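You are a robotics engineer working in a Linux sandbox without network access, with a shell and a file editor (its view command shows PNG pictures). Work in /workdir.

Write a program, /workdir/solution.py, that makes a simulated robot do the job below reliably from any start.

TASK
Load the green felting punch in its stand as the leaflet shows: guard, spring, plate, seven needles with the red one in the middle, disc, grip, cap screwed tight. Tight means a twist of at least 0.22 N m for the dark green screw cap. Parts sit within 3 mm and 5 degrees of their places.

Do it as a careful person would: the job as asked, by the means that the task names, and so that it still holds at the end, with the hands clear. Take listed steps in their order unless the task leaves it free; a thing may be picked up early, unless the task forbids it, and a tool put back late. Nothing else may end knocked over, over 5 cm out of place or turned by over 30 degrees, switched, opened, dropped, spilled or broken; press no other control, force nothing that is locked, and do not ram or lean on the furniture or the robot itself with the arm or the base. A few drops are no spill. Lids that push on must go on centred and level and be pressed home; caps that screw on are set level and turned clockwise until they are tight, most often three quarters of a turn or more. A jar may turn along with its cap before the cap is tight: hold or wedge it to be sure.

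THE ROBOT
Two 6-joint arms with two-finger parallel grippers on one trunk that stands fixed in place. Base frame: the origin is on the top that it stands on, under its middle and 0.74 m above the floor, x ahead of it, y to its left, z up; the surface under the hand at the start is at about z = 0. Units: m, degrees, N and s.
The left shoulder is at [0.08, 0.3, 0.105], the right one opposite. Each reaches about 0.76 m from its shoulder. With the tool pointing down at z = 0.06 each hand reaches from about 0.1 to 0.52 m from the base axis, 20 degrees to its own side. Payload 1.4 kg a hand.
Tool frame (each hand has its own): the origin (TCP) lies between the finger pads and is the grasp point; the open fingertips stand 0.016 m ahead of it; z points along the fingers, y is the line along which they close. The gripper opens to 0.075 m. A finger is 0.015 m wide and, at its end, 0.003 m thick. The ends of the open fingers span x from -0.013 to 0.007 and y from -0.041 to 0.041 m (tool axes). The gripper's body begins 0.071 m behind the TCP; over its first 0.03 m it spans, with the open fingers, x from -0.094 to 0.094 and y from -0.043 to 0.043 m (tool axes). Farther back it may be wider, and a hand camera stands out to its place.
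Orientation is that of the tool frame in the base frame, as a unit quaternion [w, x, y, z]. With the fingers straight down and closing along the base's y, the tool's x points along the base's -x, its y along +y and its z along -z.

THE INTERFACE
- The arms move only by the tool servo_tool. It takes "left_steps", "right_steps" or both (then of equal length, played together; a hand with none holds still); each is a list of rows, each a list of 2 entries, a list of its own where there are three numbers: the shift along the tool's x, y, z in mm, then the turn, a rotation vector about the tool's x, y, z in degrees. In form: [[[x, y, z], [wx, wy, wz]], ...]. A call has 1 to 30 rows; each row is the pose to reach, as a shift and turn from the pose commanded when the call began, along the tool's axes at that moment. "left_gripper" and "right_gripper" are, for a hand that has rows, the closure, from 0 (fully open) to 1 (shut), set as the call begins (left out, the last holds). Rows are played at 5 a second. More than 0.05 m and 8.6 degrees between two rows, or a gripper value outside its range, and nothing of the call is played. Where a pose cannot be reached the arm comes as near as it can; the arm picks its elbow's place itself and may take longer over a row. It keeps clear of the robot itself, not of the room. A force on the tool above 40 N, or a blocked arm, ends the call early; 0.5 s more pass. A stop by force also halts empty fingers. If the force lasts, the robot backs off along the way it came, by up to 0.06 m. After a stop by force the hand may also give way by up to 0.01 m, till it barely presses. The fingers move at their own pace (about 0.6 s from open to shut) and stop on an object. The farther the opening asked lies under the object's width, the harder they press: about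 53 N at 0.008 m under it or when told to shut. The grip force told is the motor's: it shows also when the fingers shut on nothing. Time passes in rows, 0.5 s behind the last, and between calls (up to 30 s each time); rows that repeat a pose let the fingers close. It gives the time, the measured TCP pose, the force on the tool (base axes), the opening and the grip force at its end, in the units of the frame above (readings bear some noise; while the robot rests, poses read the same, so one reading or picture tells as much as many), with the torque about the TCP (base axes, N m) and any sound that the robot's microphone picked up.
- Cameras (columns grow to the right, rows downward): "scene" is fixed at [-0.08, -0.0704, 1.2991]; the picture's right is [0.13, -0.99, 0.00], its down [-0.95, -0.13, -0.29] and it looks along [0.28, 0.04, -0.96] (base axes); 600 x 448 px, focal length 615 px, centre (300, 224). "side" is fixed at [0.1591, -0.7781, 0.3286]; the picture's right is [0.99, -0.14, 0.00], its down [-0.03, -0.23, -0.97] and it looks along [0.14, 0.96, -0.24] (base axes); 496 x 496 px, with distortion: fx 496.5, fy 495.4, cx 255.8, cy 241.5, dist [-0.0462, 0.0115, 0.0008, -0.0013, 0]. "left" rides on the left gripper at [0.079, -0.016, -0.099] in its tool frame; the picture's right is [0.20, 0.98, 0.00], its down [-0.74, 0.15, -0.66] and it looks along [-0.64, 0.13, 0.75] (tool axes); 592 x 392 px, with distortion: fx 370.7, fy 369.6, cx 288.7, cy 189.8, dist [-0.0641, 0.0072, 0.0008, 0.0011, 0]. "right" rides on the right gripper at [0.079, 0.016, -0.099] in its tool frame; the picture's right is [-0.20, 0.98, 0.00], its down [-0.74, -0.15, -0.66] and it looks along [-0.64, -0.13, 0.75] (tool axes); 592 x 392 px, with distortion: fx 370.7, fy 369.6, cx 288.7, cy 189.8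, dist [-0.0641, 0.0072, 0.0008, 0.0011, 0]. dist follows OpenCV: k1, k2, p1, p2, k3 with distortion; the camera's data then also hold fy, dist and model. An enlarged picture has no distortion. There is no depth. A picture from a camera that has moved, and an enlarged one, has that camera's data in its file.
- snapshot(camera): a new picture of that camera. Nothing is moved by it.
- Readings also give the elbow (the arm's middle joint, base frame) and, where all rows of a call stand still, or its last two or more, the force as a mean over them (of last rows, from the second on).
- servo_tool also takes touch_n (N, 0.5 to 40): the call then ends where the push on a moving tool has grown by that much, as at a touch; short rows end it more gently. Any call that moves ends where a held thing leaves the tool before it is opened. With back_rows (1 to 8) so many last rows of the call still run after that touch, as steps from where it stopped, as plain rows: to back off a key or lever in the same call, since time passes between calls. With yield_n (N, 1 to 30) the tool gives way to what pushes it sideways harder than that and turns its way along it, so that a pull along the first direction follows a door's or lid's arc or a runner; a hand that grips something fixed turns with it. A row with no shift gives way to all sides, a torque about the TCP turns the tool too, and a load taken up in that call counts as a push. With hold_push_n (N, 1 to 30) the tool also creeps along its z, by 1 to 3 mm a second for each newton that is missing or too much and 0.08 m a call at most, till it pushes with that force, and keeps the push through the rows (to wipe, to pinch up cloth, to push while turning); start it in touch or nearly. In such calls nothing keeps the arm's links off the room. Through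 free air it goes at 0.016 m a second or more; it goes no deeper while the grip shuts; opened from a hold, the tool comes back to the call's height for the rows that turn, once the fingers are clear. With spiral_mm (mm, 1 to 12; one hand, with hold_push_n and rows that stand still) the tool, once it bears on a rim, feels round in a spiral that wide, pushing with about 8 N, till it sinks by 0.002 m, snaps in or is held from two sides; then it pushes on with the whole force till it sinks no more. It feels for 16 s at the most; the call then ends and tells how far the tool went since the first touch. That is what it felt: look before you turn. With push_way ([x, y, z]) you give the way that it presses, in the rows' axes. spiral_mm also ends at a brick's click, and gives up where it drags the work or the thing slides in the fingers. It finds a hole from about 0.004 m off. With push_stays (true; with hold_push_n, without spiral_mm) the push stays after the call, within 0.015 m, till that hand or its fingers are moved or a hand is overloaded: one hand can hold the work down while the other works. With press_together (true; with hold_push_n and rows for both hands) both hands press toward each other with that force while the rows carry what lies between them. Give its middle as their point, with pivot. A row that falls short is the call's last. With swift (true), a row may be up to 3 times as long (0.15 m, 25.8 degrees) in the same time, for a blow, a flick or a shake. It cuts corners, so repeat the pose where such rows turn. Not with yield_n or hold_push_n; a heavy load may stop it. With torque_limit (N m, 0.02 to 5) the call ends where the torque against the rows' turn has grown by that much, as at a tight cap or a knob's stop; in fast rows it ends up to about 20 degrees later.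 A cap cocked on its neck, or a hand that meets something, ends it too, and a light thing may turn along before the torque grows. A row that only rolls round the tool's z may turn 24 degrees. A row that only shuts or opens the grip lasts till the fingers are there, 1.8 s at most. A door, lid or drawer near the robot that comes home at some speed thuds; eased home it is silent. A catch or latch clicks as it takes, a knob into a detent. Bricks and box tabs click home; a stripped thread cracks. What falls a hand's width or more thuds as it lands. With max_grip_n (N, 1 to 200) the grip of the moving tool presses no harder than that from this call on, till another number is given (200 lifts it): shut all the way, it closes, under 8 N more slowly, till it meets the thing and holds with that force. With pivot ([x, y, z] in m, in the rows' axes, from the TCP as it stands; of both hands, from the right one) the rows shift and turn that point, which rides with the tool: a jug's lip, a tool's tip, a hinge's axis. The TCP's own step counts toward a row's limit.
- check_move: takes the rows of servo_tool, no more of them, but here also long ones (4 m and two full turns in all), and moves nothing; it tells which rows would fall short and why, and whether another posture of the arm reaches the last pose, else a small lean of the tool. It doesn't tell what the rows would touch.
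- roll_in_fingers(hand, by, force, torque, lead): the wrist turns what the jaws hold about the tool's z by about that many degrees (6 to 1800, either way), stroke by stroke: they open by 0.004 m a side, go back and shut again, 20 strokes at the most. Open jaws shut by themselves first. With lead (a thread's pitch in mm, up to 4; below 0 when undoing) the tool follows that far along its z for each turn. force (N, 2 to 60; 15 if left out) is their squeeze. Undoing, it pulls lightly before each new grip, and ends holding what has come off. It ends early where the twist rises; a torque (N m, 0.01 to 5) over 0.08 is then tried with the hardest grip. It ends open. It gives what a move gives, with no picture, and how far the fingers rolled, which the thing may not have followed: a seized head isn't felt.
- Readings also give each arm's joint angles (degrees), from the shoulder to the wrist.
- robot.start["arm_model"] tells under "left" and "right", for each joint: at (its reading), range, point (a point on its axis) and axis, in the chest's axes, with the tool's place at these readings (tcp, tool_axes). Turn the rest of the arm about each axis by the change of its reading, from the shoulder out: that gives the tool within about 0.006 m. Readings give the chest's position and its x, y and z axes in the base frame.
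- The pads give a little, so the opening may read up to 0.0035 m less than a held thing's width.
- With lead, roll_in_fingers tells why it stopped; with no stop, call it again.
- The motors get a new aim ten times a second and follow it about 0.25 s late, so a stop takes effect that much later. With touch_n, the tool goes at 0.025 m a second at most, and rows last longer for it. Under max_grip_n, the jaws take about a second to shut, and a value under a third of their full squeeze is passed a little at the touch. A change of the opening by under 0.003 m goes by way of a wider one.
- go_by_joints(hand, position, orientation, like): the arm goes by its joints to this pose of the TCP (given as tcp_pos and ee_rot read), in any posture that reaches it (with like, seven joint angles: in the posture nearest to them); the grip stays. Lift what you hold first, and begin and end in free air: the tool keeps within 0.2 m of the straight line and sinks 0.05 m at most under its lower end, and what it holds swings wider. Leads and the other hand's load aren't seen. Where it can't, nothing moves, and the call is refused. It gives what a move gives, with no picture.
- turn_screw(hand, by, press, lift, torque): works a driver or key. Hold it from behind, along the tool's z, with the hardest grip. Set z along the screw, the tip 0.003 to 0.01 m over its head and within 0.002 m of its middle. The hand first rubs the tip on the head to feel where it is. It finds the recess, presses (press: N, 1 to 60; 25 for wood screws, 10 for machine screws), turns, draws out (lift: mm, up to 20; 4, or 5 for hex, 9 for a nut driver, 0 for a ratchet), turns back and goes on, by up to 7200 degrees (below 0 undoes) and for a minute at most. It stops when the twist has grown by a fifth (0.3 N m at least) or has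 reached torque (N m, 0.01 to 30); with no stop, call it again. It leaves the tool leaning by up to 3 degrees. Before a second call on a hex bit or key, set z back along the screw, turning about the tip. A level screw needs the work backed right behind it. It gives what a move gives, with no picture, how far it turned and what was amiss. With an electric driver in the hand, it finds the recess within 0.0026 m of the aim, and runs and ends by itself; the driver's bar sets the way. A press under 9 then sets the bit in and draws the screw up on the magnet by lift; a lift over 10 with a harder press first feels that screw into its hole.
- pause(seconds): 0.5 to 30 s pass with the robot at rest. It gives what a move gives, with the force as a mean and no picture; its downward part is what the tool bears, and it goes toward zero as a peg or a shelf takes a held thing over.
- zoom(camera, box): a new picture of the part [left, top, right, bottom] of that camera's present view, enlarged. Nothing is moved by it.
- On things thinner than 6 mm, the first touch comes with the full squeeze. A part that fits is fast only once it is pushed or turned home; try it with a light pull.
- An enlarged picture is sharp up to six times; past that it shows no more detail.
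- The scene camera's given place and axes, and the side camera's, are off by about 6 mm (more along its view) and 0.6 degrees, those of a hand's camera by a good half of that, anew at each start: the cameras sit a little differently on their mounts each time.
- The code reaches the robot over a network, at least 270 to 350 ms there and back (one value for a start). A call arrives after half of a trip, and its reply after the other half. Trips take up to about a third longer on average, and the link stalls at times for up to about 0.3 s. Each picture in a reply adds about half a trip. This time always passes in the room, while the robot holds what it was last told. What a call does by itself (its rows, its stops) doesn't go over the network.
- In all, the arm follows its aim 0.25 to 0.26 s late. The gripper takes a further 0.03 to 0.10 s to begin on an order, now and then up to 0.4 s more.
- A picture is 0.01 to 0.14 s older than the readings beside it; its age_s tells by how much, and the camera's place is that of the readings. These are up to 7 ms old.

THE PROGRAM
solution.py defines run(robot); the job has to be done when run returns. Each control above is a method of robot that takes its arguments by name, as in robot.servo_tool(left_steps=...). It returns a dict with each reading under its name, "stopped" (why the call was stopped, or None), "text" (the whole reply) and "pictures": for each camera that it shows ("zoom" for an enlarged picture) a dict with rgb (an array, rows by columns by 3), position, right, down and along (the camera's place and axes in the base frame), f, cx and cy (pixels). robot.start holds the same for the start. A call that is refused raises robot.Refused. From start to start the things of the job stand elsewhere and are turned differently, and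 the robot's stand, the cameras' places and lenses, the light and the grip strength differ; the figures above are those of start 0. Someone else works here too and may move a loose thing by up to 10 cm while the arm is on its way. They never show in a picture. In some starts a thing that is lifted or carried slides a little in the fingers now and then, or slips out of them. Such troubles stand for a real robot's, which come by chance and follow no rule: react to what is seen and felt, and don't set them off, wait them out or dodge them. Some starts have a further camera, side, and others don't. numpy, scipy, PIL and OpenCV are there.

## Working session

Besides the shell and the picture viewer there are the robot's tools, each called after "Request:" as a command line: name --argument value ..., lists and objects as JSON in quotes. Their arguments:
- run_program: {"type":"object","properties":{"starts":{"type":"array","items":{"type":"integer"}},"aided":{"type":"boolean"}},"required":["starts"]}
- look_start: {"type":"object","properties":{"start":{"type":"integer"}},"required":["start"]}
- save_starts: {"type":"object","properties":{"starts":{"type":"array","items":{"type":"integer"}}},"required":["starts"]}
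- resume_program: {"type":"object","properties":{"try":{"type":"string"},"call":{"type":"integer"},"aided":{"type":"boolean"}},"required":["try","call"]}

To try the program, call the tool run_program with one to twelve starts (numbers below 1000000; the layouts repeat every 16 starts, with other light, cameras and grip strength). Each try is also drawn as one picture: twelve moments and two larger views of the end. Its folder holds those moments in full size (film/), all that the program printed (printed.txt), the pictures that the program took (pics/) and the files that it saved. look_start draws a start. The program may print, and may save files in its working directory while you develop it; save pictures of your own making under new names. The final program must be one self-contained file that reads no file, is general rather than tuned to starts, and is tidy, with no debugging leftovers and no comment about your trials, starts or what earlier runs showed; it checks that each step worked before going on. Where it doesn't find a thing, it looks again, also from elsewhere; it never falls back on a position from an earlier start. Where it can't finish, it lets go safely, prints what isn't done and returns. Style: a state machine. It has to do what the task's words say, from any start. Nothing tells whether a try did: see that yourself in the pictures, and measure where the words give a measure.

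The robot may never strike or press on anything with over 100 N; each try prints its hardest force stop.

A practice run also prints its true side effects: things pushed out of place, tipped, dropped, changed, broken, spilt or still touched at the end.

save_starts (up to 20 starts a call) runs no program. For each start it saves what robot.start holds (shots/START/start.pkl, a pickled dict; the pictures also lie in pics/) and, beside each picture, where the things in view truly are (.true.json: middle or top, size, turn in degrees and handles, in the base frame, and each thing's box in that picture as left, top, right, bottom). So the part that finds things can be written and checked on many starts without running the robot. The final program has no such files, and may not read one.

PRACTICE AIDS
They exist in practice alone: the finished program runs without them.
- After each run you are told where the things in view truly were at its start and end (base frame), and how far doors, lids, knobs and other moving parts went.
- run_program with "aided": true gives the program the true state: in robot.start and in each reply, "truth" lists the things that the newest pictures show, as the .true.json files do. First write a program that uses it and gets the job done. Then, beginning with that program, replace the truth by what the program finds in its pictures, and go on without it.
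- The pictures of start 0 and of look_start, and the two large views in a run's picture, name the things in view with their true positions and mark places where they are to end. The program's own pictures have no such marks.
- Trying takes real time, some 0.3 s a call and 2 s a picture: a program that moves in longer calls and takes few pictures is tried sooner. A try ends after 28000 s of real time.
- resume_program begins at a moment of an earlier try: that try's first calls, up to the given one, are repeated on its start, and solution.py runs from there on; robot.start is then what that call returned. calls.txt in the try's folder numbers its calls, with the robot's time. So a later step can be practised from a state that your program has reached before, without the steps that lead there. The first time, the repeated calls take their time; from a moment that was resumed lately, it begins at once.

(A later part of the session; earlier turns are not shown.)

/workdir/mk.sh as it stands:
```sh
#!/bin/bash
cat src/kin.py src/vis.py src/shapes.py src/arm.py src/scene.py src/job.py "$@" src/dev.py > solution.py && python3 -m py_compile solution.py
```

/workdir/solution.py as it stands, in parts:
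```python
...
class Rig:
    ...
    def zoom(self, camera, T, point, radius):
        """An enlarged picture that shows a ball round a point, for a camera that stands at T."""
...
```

```bash
cd /workdir && awk '/def draw\(/,/def aside/' old/job_holdrack.py; cat src/kin.py | sed -n 1,160p; ls runs/039_start100/state | sort -n | tr '\n' ' '; ls runs/039_start105/state | sort -n | tr '\n' ' '; ls runs/039_start107/state | sort -n | head -30 | tr '\n' ' '
```

```text
    def draw(self):
        """Take a needle in the rack, draw it a little way out, and see that the rack stays down."""
        part, rack = self.part, self.places["rack"]
        slots = [k for k, red in self.needles.items() if red == (part.hole == 0)]
        if not slots:
            raise Trouble(f"the rack does not hold the {part.name}")
        self.slot = slot = SLOTS[slots[0]]
        hole = np.r_[slot[:2], RACK.high]
        way = self.approach(part, apply(rack, slot + UP * NEEDLE.high), NEEDLE_LIFT, self.blocks("rack"), bearing(rack[:2, 0]))
        arm = self.arm
        view, rack = self.standing_rack(arm, hole, 55)
        T, (support,) = find_needle([view], rack @ upright(slot), 40, 75, span=3, swing=5)
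        note("needle", slots[0], apply(inv(rack) @ T, [0, 0, 70]) - slot, tilt_of(T), support); show("see needle", [view], [(NEEDLE, T)], [(RACK, rack)])  #dev
        if support < 0.3:
            raise Trouble(f"the {part.name} is not in its slot")
        del self.needles[slots[0]]
        self.take(part, upright(apply(T, [0, 0, 45]) - UP * 45), way, TRIAL_LIFT)
        with contextlib.suppress(Trouble):
            view, after = self.rack_view(arm, hole, 55)
            was, now = apply(rack, hole), apply(after, hole)
            note("after lift", now - was, np.linalg.norm(np.cross(now - was, unit(was - view.eye))), arm.opening, arm.force)  #dev
            if np.linalg.norm(np.cross(now - was, unit(was - view.eye))) < 3:
                return "draw_out"
        self.rig.line(arm, drawn_up(arm.tool(), (T - arm.tool() @ self.held)[2, 3]), pace=3, free=False)
        return "hold_rack"

    def draw_out(self):
        """Lift a needle that slides freely in its slot clear of the rack."""
        self.rig.line(self.arm, raised(self.arm.tool(), NEEDLE_LIFT - TRIAL_LIFT), pace=6)
        return "carry"

    def plan_press(self):
        """Where on the rack, and in which ways, the other hand can hold it down beside the held needle; best first."""
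        rig, arm, rack, options = self.rig, self.arm, self.places["rack"], []
        other = rig.other(arm)
        bulk = np.vstack([rig.bulk(arm, arm.solve(raised(arm.tool(), lift))) for lift in np.linspace(0, NEEDLE_LIFT, 3)]) + [0, 0, 0, 25]
        blocks = [*self.blocks("rack"), *(Block(rack @ upright(SLOTS[k]), (0, 0), 2, NEEDLE.high) for k in self.needles)]
        for along, swerve, lean in itertools.product(np.linspace(-102, 102, 15), range(-60, 61, 10), range(20, 61, 10)):
            point, ends = np.array([0, along, RACK.high]), RACK_FOOT.half[1] * np.array([-1, 1])
            lever = max((self.slot[1] - ends) / (along - ends))
            way = bearing(apply(rack, point)[:2] - other.kin.base) + swerve, lean
            postures = [other.solve(grasp_pose(apply(rack, point), -height, *way)) for height in (12, 60)]
            if lever < 4 and (room := min(rig.room(other, q, blocks, 0, bulk) for q in postures)) > 4:
                options.append((lever - min(room, 12) / 6 + abs(lean - 20) / 40, point, way))
        note("press plan", len(options), min(options, key=lambda option: option[0], default=None))  #dev
        return [option[1:] for option in sorted(options, key=lambda option: option[0])]

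    def hold_rack(self):
        """Draw a needle that sticks in its slot while the other hand's fingertips hold the rack down."""
        rig, arm, other = self.rig, self.arm, self.rig.other(self.arm)
        try:
            self.standing_rack(arm, np.r_[self.slot[:2], RACK.high], 70)
            rig.grip(other, 0)
            for point, way in self.plan_press()[:12:3]:
                hover = other.solve(grasp_pose(apply(self.places["rack"], point), -60, *way))
                if rig.try_travel(other, hover, self.blocks(), alone=True):
                    break
            else:
                raise Trouble("no hand can hold the rack down")
            press = grasp_pose(apply(self.standing_rack(other, point, 70)[1], point), 0, *way)
            rig.trim(other, raised(press, 55), FINGERTIP[0], within=1.5)
            rig.line(other, raised(press, -PRESS_DEPTH), pace=4, free=False)
            note("pressed", (other.tool() - press)[:3, 3], other.force)  #dev
        except Trouble:
            self.let_go(CRUISE + RACK.high)
            raise
        clear = raised(arm.tool(), NEEDLE_LIFT)
        stopped = rig.line(arm, clear, pace=3, free=False)
        note("pulled", (arm.tool() - clear)[:3, 3], arm.force, (other.tool() - press)[:3, 3], other.force)  #dev
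        stuck = stopped or (clear - arm.tool())[2, 3] > 12
        if stuck:
            rig.line(arm, raised(clear, -NEEDLE_LIFT), pace=4, free=False)
            self.let_go(CRUISE + RACK.high)
        rig.line(other, raised(press, 60), pace=6, free=False)
        if stuck:
            raise Trouble(f"the {self.part.name} sticks in the rack")
        return "carry"

    def aside(self, part):
import collections
import contextlib
import functools
import itertools
from dataclasses import dataclass

import cv2
import numpy as np
from scipy.optimize import least_squares
from scipy.spatial.distance import cdist
from scipy.spatial.transform import Rotation

UP = np.array([0.0, 0.0, 1.0])


def unit(v):
    v = np.asarray(v, float)
    return v / np.linalg.norm(v, axis=-1, keepdims=True)


def rot(vector):
    return Rotation.from_rotvec(vector).as_matrix()


def rotvec(matrix):
    return Rotation.from_matrix(matrix).as_rotvec()


def pose(axes, origin):
    T = np.eye(4)
    T[:3, :3], T[:3, 3] = axes, origin
    return T


def inv(T):
    return pose(T[:3, :3].T, -T[:3, :3].T @ T[:3, 3])


def apply(T, points):
    return np.asarray(points, float) @ T[:3, :3].T + T[:3, 3]


def shifted(T, shift):
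    return pose(T[:3, :3], T[:3, 3] + shift)


def raised(T, height):
    return shifted(T, UP * height)


def upright(point, yaw=0.0):
    return pose(rot(UP * np.radians(yaw)), point)


def bearing(vector):
    return np.degrees(np.arctan2(vector[1], vector[0]))


def wrap(angle, period=360.0):
    return (angle + period / 2) % period - period / 2


def tilt_of(T):
    return np.degrees(np.arccos(np.clip(T[2, 2], -1, 1)))


def levelled(T):
    """The axes of a pose after the shortest turn that stands it upright."""
    return Rotation.align_vectors([UP], [T[:3, 2]])[0].as_matrix() @ T[:3, :3]


def apart(A, B):
    """Distance (mm) and angle (degrees) between two poses."""
    return np.linalg.norm(A[:3, 3] - B[:3, 3]), np.degrees(np.linalg.norm(rotvec(A[:3, :3].T @ B[:3, :3])))


def camera_pose(picture):
    axes = np.array([picture["right"], picture["down"], picture["along"]]).T
    return pose(Rotation.from_matrix(axes).as_matrix(), np.array(picture["position"]) * 1000)


class Kinematics:
    """Forward and inverse kinematics of one arm (mm, degrees), built from the arm model."""

    JOINTS = [0, 1, 3, 4, 5, 6]
    STRAIGHT = np.array([0.0, 0.0, 90.0, 0.0, 90.0, 0.0])
    STRETCHED = 32.0

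    def __init__(self, model, chest):
        self.range = np.array(model["range"])[self.JOINTS]
        self.range[2, 0] = self.STRETCHED
        self.zero = np.array(model["at"])[self.JOINTS]
        self.points = (np.array(model["point"])[self.JOINTS] + chest) * 1000
        self.axes = unit(np.array(model["axis"])[self.JOINTS])
        axes = Rotation.from_matrix(np.array(model["tool_axes"]).T).as_matrix()
        self.tool = pose(axes, (np.array(model["tcp"]) + chest) * 1000)
        links = self.links(self.STRAIGHT)
        self.points = np.array([apply(T, p) for T, p in zip(links, self.points)])
        self.axes = np.round([T[:3, :3] @ a for T, a in zip(links, self.axes)])
        self.tool = links[-1] @ self.tool
        self.tool[:3, :3] = np.round(self.tool[:3, :3])
        self.zero = self.STRAIGHT
        self.base = self.points[0, :2].copy()
        self.points[:, 1] = self.tool[1, 3] = self.base[1]
        self.points[2, 0] = self.points[1, 0]
        self.points[5, 2] = self.points[4, 2] = self.points[3, 2]

    def links(self, q):
        T, out = np.eye(4), []
        turns = rot(self.axes * np.radians(np.asarray(q) - self.zero)[:, None])
        for R, p in zip(turns, self.points):
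            T = T @ pose(R, p - R @ p)
            out.append(T)
        return out

    def forward(self, q):
        return self.links(q)[-1] @ self.tool

    def jacobian(self, q, point=None):
        """Motion of a point (mm) and turn of the tool (radians) per radian of each joint."""
        links = self.links(q)
        point = (links[-1] @ self.tool)[:3, 3] if point is None else point
        axes = np.array([T[:3, :3] @ a for T, a in zip(links, self.axes)])
        points = np.array([apply(T, p) for T, p in zip(links, self.points)])
        return np.vstack([np.cross(axes, point - points).T, axes.T])

    def inverse(self, T):
        """Joint angles for a tool pose; beyond the arm's length they lie outside the range."""
        shoulder, elbow, wrist, palm = self.points[1:5]
        whole = T @ inv(self.tool)
        centre = apply(whole, palm)
        swing = np.arctan2(centre[1] - self.base[1], centre[0] - self.base[0])
        R = rot(UP * -swing) @ whole[:3, :3]
        pitch = np.arctan2(-R[2, 0], R[0, 0])
        yaw = np.arcsin(np.clip(R[1, 0], -1, 1))
        roll = np.arctan2(-R[1, 2], R[1, 1])
        last = palm[0] - wrist[0]
        out = np.linalg.norm(centre[:2] - self.base) - (shoulder[0] - self.base[0]) - last * np.cos(pitch)
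        rise = centre[2] - shoulder[2] + last * np.sin(pitch)
        upper, fore = np.linalg.norm(elbow - shoulder), np.linalg.norm(wrist - elbow)
        cosine = np.clip((out**2 + rise**2 - upper**2 - fore**2) / (2 * upper * fore), -1, 1)
        bend = np.arccos(cosine)
        lean = np.arctan2(out, rise) - np.arctan2(fore * np.sin(bend), upper + fore * cosine)
        fold = bend - np.arctan2(wrist[0] - elbow[0], wrist[2] - elbow[2])
        angles = np.degrees([swing, lean, fold, pitch - lean - fold, yaw, roll])
        return self.zero + angles * self.axes.sum(axis=1)

    def margin(self, q):
        """Degrees left to the nearest joint stop."""
        return float(np.minimum(q - self.range[:, 0], self.range[:, 1] - q).min())


@functools.cache
def hand_axes(heading, lean):
    """Tool axes with level jaws: the fingers lean from straight down toward a compass heading."""
    return rot(UP * np.radians(heading)) @ rot([0, np.pi - np.radians(lean), 0])
0.pkl 8.pkl 23.pkl 69.pkl 82.pkl 91.pkl 110.pkl 112.pkl 128.pkl 141.pkl 150.pkl 153.pkl 162.pkl 180.pkl 183.pkl 189.pkl 199.pkl 208.pkl 236.pkl 238.pkl 252.pkl 264.pkl 284.pkl 286.pkl 294.pkl 311.pkl 324.pkl 339.pkl 341.pkl 359.pkl 360.pkl 374.pkl 382.pkl 403.pkl 404.pkl 418.pkl 426.pkl 445.pkl 446.pkl 460.pkl 468.pkl 487.pkl 488.pkl 502.pkl 510.pkl 529.pkl 530.pkl 544.pkl 552.pkl 573.pkl 574.pkl 0.pkl 8.pkl 23.pkl 69.pkl 81.pkl 90.pkl 114.pkl 116.pkl 139.pkl 148.pkl 162.pkl 164.pkl 174.pkl 183.pkl 207.pkl 209.pkl 217.pkl 231.pkl 240.pkl 253.pkl 255.pkl 271.pkl 272.pkl 286.pkl 294.pkl 311.pkl 312.pkl 326.pkl 334.pkl 356.pkl 357.pkl 371.pkl 379.pkl 400.pkl 401.pkl 415.pkl 423.pkl 439.pkl 440.pkl 454.pkl 462.pkl 483.pkl 496.pkl 497.pkl 504.pkl 0.pkl 8.pkl 23.pkl 69.pkl 79.pkl 91.pkl 105.pkl 107.pkl 117.pkl 127.pkl 142.pkl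 144.pkl 155.pkl 161.pkl 178.pkl 180.pkl 188.pkl 203.pkl 204.pkl 218.pkl 226.pkl 243.pkl 244.pkl 258.pkl 266.pkl 283.pkl 284.pkl 298.pkl 306.pkl 321.pkl 
```

```bash
cd /workdir && cat > exp/probe.py <<'E'

def run(robot):
    side=min(('left','right'),key=lambda s:robot.start[s+'_gripper_width'])
    r=robot.zoom(camera=side,box=[210,110,410,243]); cv2.imwrite('x.jpg',r['pictures']['zoom']['rgb'][::-1,::-1,::-1])
    print(side,robot.start[side+'_gripper_width'],robot.start[side+'_grasp_force'])
E
./mk.sh && cat exp/probe.py >> solution.py; cat an_trueslide.py | head -30
```

```text
from lib import *
import re
for d in sorted(sum((glob.glob(f'runs/{r}_start*') for r in sys.argv[1:]),[])):
    run=d[5:]; start,C=calls(run); out=[]; L=open(d+'/notes.txt').read().split('\n')
    for i,l in enumerate(L):
        m=re.match(r'\[(\d+)\] gripped',l)
        if not m: continue
        n0=int(m[1]); g=[x for x in L[:i] if 'grasp plan' in x][-1]; side='left' if ' left ' in g else 'right'; name=re.search(r'plan (.*?) [\d.]+ (left|right)',g)[1]
        def tool(r):
            w,x,y,z=r[side+'_ee_rot']; return pose(Rotation.from_quat([x,y,z,w]).as_matrix(),np.array(r[side+'_tcp_pos'])*1000)
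        prev=None
        for n in range(n0,n0+60):
            if n not in C: break
            c=C[n]; r=c[2]
            if n>n0 and side+'_gripper' in c[1]: break
            if side+'_tcp_pos' not in r: continue
            T=tool(r); ts=[t for t in r.get('truth') or [] if (t['name']==NAMES.get(name) or 'needle' in name and 'topped' in t['name'])]
            if not ts: continue
            p=min((apply(inv(T),np.array(t['centre'])*1000) for t in ts),key=lambda p:np.linalg.norm(p-(prev if prev is not None else [15,0,45])))
            if prev is not None and np.linalg.norm(p-prev)>3.5 and abs((p-prev)[2])>3: out.append(f"{name}@{n0}+{n-n0}:{np.round(p-prev).astype(int).tolist()}")
            if prev is not None and np.linalg.norm(p-prev)>30: break
            prev=p
    print(run,' '.join(out).replace(', ',','))
```

Request:
resume_program --try "039_start107" --call 198 --aided true

```text
start 107: the program ran to its end; ended at 288 s after 1 calls; force stops 0; side effects: gp needle0 is still touched; picture: runs/040_start107/film.png
truly, at the start (base frame, m): clear guard tube middle [0.1, -0.047, 0.018], turned -145.0 degrees; guard spring middle [0.225, 0.115, 0.012], turned -113.0 degrees; white needle plate middle [0.196, 0.28, 0.013], turned 77.0 degrees; black pressure disc middle [0.308, -0.24, 0.007], turned -166.0 degrees; orange grip ring middle [0.35, -0.139, 0.01], turned 70.0 degrees; dark green screw cap middle [0.146, -0.22, 0.022], turned 93.0 degrees; folded teal t-shirt middle [0.293, -0.424, 0.03], turned -89.0 degrees; folded teal t-shirt middle [0.299, -0.419, 0.01], turned -91.0 degrees; beech needle rack middle [0.343, 0.118, 0.023], turned -77.0 degrees; mended teal t-shirt middle [0.549, -0.417, 0.033], its own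 corners (two of the hem, then the upper outer ends) [[0.451, -0.443, 0.002], [0.542, -0.455, 0.002], [0.622, -0.484, 0.003], [0.508, -0.348, 0.003]], the middle of its top edge [0.651, -0.383, 0.009], 22% lying open; green punch barrel middle [0.265, -0.08, 0.07], turned -90.0 degrees; punch leaflet middle [0.561, 0.023, 0.133], turned -95.0 degrees
truly, at the end (base frame, m): clear guard tube middle [0.265, -0.08, 0.038], turned -178.0 degrees; guard spring middle [0.264, -0.079, 0.067], turned -125.0 degrees; white needle plate middle [0.265, -0.079, 0.093], turned 90.0 degrees; red topped needle middle [0.352, 0.089, 0.048], turned -21.0 degrees; yellow topped needle middle [0.358, 0.059, 0.047], turned 13.0 degrees; yellow topped needle middle [0.345, 0.118, 0.047], turned 13.0 degrees; black pressure disc middle [0.308, -0.24, 0.007], turned -166.0 degrees; orange grip ring middle [0.35, -0.139, 0.01], turned 70.0 degrees; dark green screw cap middle [0.146, -0.22, 0.022], turned 93.0 degrees; beech needle rack middle [0.343, 0.117, 0.023], turned -77.0 degrees; green punch barrel middle [0.265, -0.08, 0.07], turned -90.0 degrees; punch leaflet middle [0.561, 0.023, 0.133], turned -95.0 degrees; folded teal t-shirt middle [0.293, -0.424, 0.03], turned -89.0 degrees; folded teal t-shirt middle [0.299, -0.419, 0.01], turned -91.0 degrees; mended teal t-shirt middle [0.549, -0.417, 0.033], its own corners (two of the hem, then the upper outer ends) [[0.451, -0.443, 0.002], [0.542, -0.455, 0.002], [0.622, -0.484, 0.003], [0.508, -0.348, 0.003]], the middle of its top edge [0.651, -0.383, 0.009], 22% lying open
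left 0.001 26.0
```

```bash
ls /workdir/runs | tail -2
```

```text
039_start99
040_start107
```

View /workdir/runs/040_start107/x.jpg

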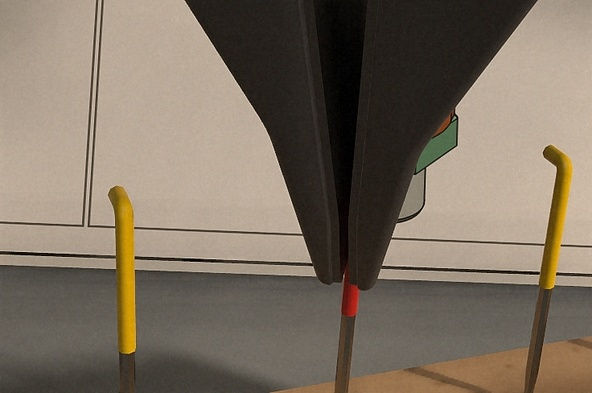

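Request:
resume_program --try "039_start107" --call 197

```text
start 107: the program ran to its end; ended at 286 s after 1 calls; force stops 0; side effects: gp needle0 is still touched; picture: runs/041_start107/film.png
truly, at the start (base frame, m): clear guard tube middle [0.1, -0.047, 0.018], turned -145.0 degrees; guard spring middle [0.225, 0.115, 0.012], turned -113.0 degrees; white needle plate middle [0.196, 0.28, 0.013], turned 77.0 degrees; black pressure disc middle [0.308, -0.24, 0.007], turned -166.0 degrees; orange grip ring middle [0.35, -0.139, 0.01], turned 70.0 degrees; dark green screw cap middle [0.146, -0.22, 0.022], turned 93.0 degrees; folded teal t-shirt middle [0.293, -0.424, 0.03], turned -89.0 degrees; folded teal t-shirt middle [0.299, -0.419, 0.01], turned -91.0 degrees; beech needle rack middle [0.343, 0.118, 0.023], turned -77.0 degrees; mended teal t-shirt middle [0.549, -0.417, 0.033], its own corners (two of the hem, then the upper outer ends) [[0.451, -0.443, 0.002], [0.542, -0.455, 0.002], [0.622, -0.484, 0.003], [0.508, -0.348, 0.003]], the middle of its top edge [0.651, -0.383, 0.009], 22% lying open; green punch barrel middle [0.265, -0.08, 0.07], turned -90.0 degrees; punch leaflet middle [0.561, 0.023, 0.133], turned -95.0 degrees
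truly, at the end (base frame, m): clear guard tube middle [0.265, -0.08, 0.038], turned -178.0 degrees; guard spring middle [0.264, -0.079, 0.067], turned -125.0 degrees; white needle plate middle [0.265, -0.079, 0.093], turned 90.0 degrees; red topped needle middle [0.351, 0.088, 0.047], turned -22.0 degrees; yellow topped needle middle [0.358, 0.06, 0.047], turned 13.0 degrees; yellow topped needle middle [0.345, 0.118, 0.047], turned 13.0 degrees; black pressure disc middle [0.308, -0.24, 0.007], turned -166.0 degrees; orange grip ring middle [0.35, -0.139, 0.01], turned 70.0 degrees; dark green screw cap middle [0.146, -0.22, 0.022], turned 93.0 degrees; beech needle rack middle [0.343, 0.118, 0.023], turned -77.0 degrees; green punch barrel middle [0.265, -0.08, 0.07], turned -90.0 degrees; punch leaflet middle [0.561, 0.023, 0.133], turned -95.0 degrees; folded teal t-shirt middle [0.293, -0.424, 0.03], turned -89.0 degrees; folded teal t-shirt middle [0.299, -0.419, 0.01], turned -91.0 degrees; mended teal t-shirt middle [0.549, -0.417, 0.033], its own corners (two of the hem, then the upper outer ends) [[0.451, -0.443, 0.002], [0.542, -0.455, 0.002], [0.622, -0.484, 0.003], [0.508, -0.348, 0.003]], the middle of its top edge [0.651, -0.383, 0.009], 22% lying open
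left 0.0022 0.5
```

View /workdir/runs/041_start107/x.jpg

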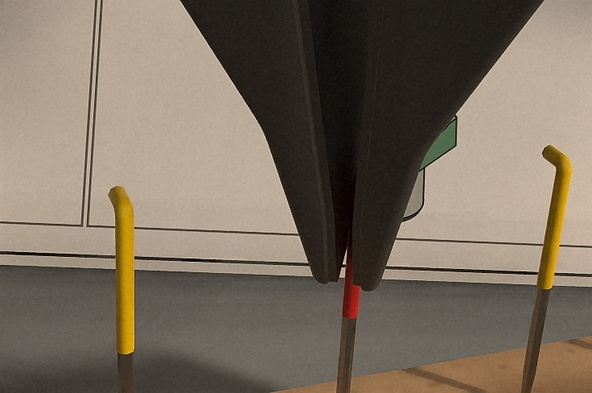

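```bash
cd /workdir && ls runs | grep "^02[89]\|^03[0-4]"; for r in 028 029 030 033 034; do for d in runs/${r}_*; do echo == $d; cut -c1-230 $d/notes.txt | sed -E 's/ +/ /g' | grep -v "trim\|STATE" | head -28; done; done; cat exp/cycle.py | head -40
```

```text
028_start95
029_start95
030_start95
031_start95
032_start95
033_start95
034_start95
== runs/028_start95
[396] grasp plan needle 4 2.97 left (10, 25, 0)
[402] rack left [-2.23 0.48 -0.67] 0.18 0.0 0.56
[402] needle 4 [ 0. 0.03 69.75] 0.4 0.7
[405] at grasp [-0.1 0.44 -0.41] [0.35 0.12 0.7 ]
[406] gripped 0.8
[408] rack left [-4.45 6.93 6.89] 1.23 0.0 0.43
[408] after lift [-4.01 5.87 8.88] 8.21 0.8 [-0.2 0.6 -5.6]
[410] press plan 10 (np.float64(1.2716826538768982), array([ 0. , -58.29, 46. ]), (np.float64(95.38386087320134), 45))
[414] rack right [-10.44 -2. 1. ] 4.25 0.0 0.28
[416] TROUBLE hold_rack the rack is not where it was
[417] real 35.13 cpu 3.25
== runs/029_start95
[396] grasp plan needle 4 2.97 left (10, 25, 0)
[402] rack left [-2.23 0.24 -0.44] 0.14 0.0 0.56
[402] needle 4 [ 0. 0.03 69.75] 0.4 0.71
[406] at grasp [ 0.4 -0.11 1.13] [0.68 0.57 2.72]
[407] gripped 1.1
[409] rack left [-2.84 5.07 7.15] 0.69 0.0 0.46
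[409] after lift [-3.18 4.95 9.14] 7.65 1.1 [-0.2 0.8 -6.5]
[411] rack left [-0.02 5.58 -2.63] 8.13 0.0 0.71
[412] press plan 6 (np.float64(1.8315244999420857), array([ 0. , -58.29, 46. ]), (np.float64(105.63501940984548), 45))
[416] rack right [-2.87 -1.11 -1.42] 0.09 0.0 0.6
[418] STOP ['right hand out of reach, approached as far as the arm can: row 2 (row 2: the arm would meet the other arm; short by 0.018 m and 3.0 degrees)']
[421] TROUBLE hold_rack the right arm was stopped: out of reach
[422] real 44.86 cpu 3.67
== runs/030_start95
[396] grasp plan needle 4 2.97 left (10, 25, 0)
[402] rack left [-2.23 0.24 -0.44] 0.14 0.0 0.56
[402] needle 4 [ 0. 0.03 69.75] 0.4 0.71
[405] at grasp [ 0.27 -0.05 -0.01] [ 0.43 0.17 -0.21]
[406] gripped 0.8
[408] rack left [-4.16 5.79 7.8 ] 2.02 0.0 0.49
[408] after lift [-5.16 5.44 9.79] 8.06 0.8 [-0.3 0.7 -5.7]
[410] rack left [-1.32 5.45 -2.31] 9.24 0.0 0.7
[411] press plan 11 (np.float64(1.5723987050852088), array([ 0. , -43.71, 46. ]), (np.float64(107.31093441481146), 60))
[415] rack right [-4.37 1.9 -2.51] 0.09 0.0 0.54
[418] pressed [ 7.1 8.52 -1.01] [1.7 0.6 6.4]
[419] pull 4 [-0.09 -0.34 1.33] [-2.7 1.5 -8.2] [0.9 0.5 7.2] [([0.357, 0.098, 0.024], 0)]
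[420] pull 8 [-0.93 -0.16 4.21] [-1.5 1.9 -7.7] [0.2 0.6 7.1] [([0.355, 0.099, 0.026], 1)]
[421] pull 12 [-2.25 0.58 6.13] [-1.4 1.9 -9.9] [0.9 0. 6.7] [([0.354, 0.1, 0.027], 2)]
[422] pull 16 [-4.1 1.97 9.24] [-2.4 2. -9.4] [-0.2 0. 7.1] [([0.351, 0.103, 0.029], 3)]
[423] pull 22 [-6.63 4.27 13.82] [-4.6 2.9 -9.5] [0.3 0.4 7.6] [([0.348, 0.107, 0.033], 5)]
[424] pull 30 [-6.4 4.43 24.15] [-0.5 1.5 -5.5] [-0.3 -1.3 2.7] [([0.34, 0.104, 0.044], 4)]
[425] pull 40 [-4.4 3.1 36.23] [-1.2 1.2 -6.2] [-0.9 -0.4 1.9] [([0.341, 0.101, 0.056], 3)]
[428] pulled [-6.77 6.66 -7.75] [-4.4 4.8 -7.7] [ 4.28 1.06 -19.36] [ 0.3 -0.3 2.4]
[429] place room 12.02
[440] register left [ 2. 10.62 -3.72] 0.09
[440] TROUBLE insert the left camera does not find the barrel
[440] place room 12.02
[450] register left [ 4.83 2.51 -0.15] 0.11
[450] TROUBLE insert the left camera does not find the barrel
[450] place room 12.02
[457] register left [-2.58 2.43 -1.47] 0.12
[457] TROUBLE insert the left camera does not find the barrel
== runs/033_start95
[0] pre {'centre': [0.357, 0.118, 0.047], 'yaw': 17.0, 'tilt': 1} [([0.364, 0.088, 0.023], -73.0, 0)]
[0] {'left_steps': [[[0.5016161472009344, -1.3251172031903593, 0.8583960145353018], [-0.05058160137393538, 0.18549972936148565, -0.4672651062239248]], [[0.5016161472009344, -1.3251172031903593, 0.8583960145353018], [-0.05058160137
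[0] shut {'centre': [0.357, 0.117, 0.048], 'yaw': -21.0, 'tilt': 1} [([0.364, 0.088, 0.023], -73.0, 0)]
[0] lift {'centre': [0.357, 0.117, 0.064], 'yaw': -21.0, 'tilt': 1} [([0.364, 0.088, 0.023], -73.0, 0)]
== runs/034_start95
[0] pre {'centre': [0.355, 0.117, 0.048], 'yaw': -21.0, 'tilt': 3} [([0.364, 0.088, 0.023], -73.0, 0)]
[0] lift {'centre': [0.348, 0.122, 0.057], 'yaw': -21.0, 'tilt': 4} [([0.358, 0.096, 0.03], -70.0, 4)]

def _tr(K):
    tr=DEV['last'].get('truth') or []; r=[t for t in tr if 'rack' in t['name']][0]
    T=upright(np.array(r['centre'])*[1000,1000,0],r['yaw']+90); T=T if T[0,0]>0 else T@upright([0,0,0],180); p=apply(T,SLOTS[K])
    t=min((t for t in tr if 'topped' in t['name']),key=lambda t:np.linalg.norm(np.array(t['centre'][:2])*1000-p[:2]))
    return np.r_[np.array(r['centre'])*1000,r['yaw'],r['tilt']],np.r_[t['yaw'],t['tilt'],t['foot_top_z'][0]*1000,np.array(t['centre'][:2])*1000-p[:2]]
def _draw(self):
    part, rig = self.part, self.rig; t0=time.time(); count=collections.Counter(); conds=itertools.cycle(CONDS)
    for K in (2,3,4,5,6,1,0):
        slot=SLOTS[K]; hole=np.r_[slot[:2],46]; rack=self.places['rack']; self.tried.clear()
        way = self.approach(part, apply(rack,slot+UP*79), NEEDLE_LIFT, self.blocks("rack"), bearing(rack[:2, 0])); arm = self.arm
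        view, rack = self.standing_rack(arm, hole, 55); top=apply(rack,slot+UP*79)
        mid=way[0]+np.clip(wrap(bearing(rack[:2,0])-way[0],180),-10,10); s=1
        rig.line(arm,grasp_pose(top,-5,mid+15,way[1]),pace=6); jam=False
        while not jam:
            if time.time()-t0>LIMIT: note('COUNT',count); rig.line(arm,raised(arm.tool(),40)); return None
            cond=bite,force,flip,op=next(conds); G=grasp_pose(top,bite,mid+15*s,way[1]); os_=[]
            rig.line(arm,G,pace=4,free=False); rig.trim(arm,G,FINGERTIP[0],.8,(1.5,1.5,9),tries=2)
            for i in range(6):
                if flip:
                    s=-s; path=[arm.solve(grasp_pose(top,bite,h,way[1])) for h in mid+15*s*np.array([-.8,-.4,0,.4,.8,.95,1,1])]
                    rig.play(arm,[arm.q]*3+arm.lead(path)[0],**{arm.side+'_gripper':1-14/75},max_grip_n=200)
                elif i: rig.grip(arm,op)
                rig.grip(arm,0,force); os_.append(arm.opening); count[cond]+=1
            T0=arm.tool(); rig.line(arm,raised(T0,7),pace=4); rig.look(arm,apply(rack,hole),55); r,n=_tr(K)
            jam=r[2]>23.5 or r[4]>0; note('BLOCK',K,cond,'JAM' if jam else '',r,n,np.array(os_))
            rig.line(arm,T0,pace=4,free=False); rig.grip(arm,14)
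        note('COUNT',count); rig.line(arm,raised(arm.tool(),40))
Job.draw=_draw; Job.recover=lambda s:None
```

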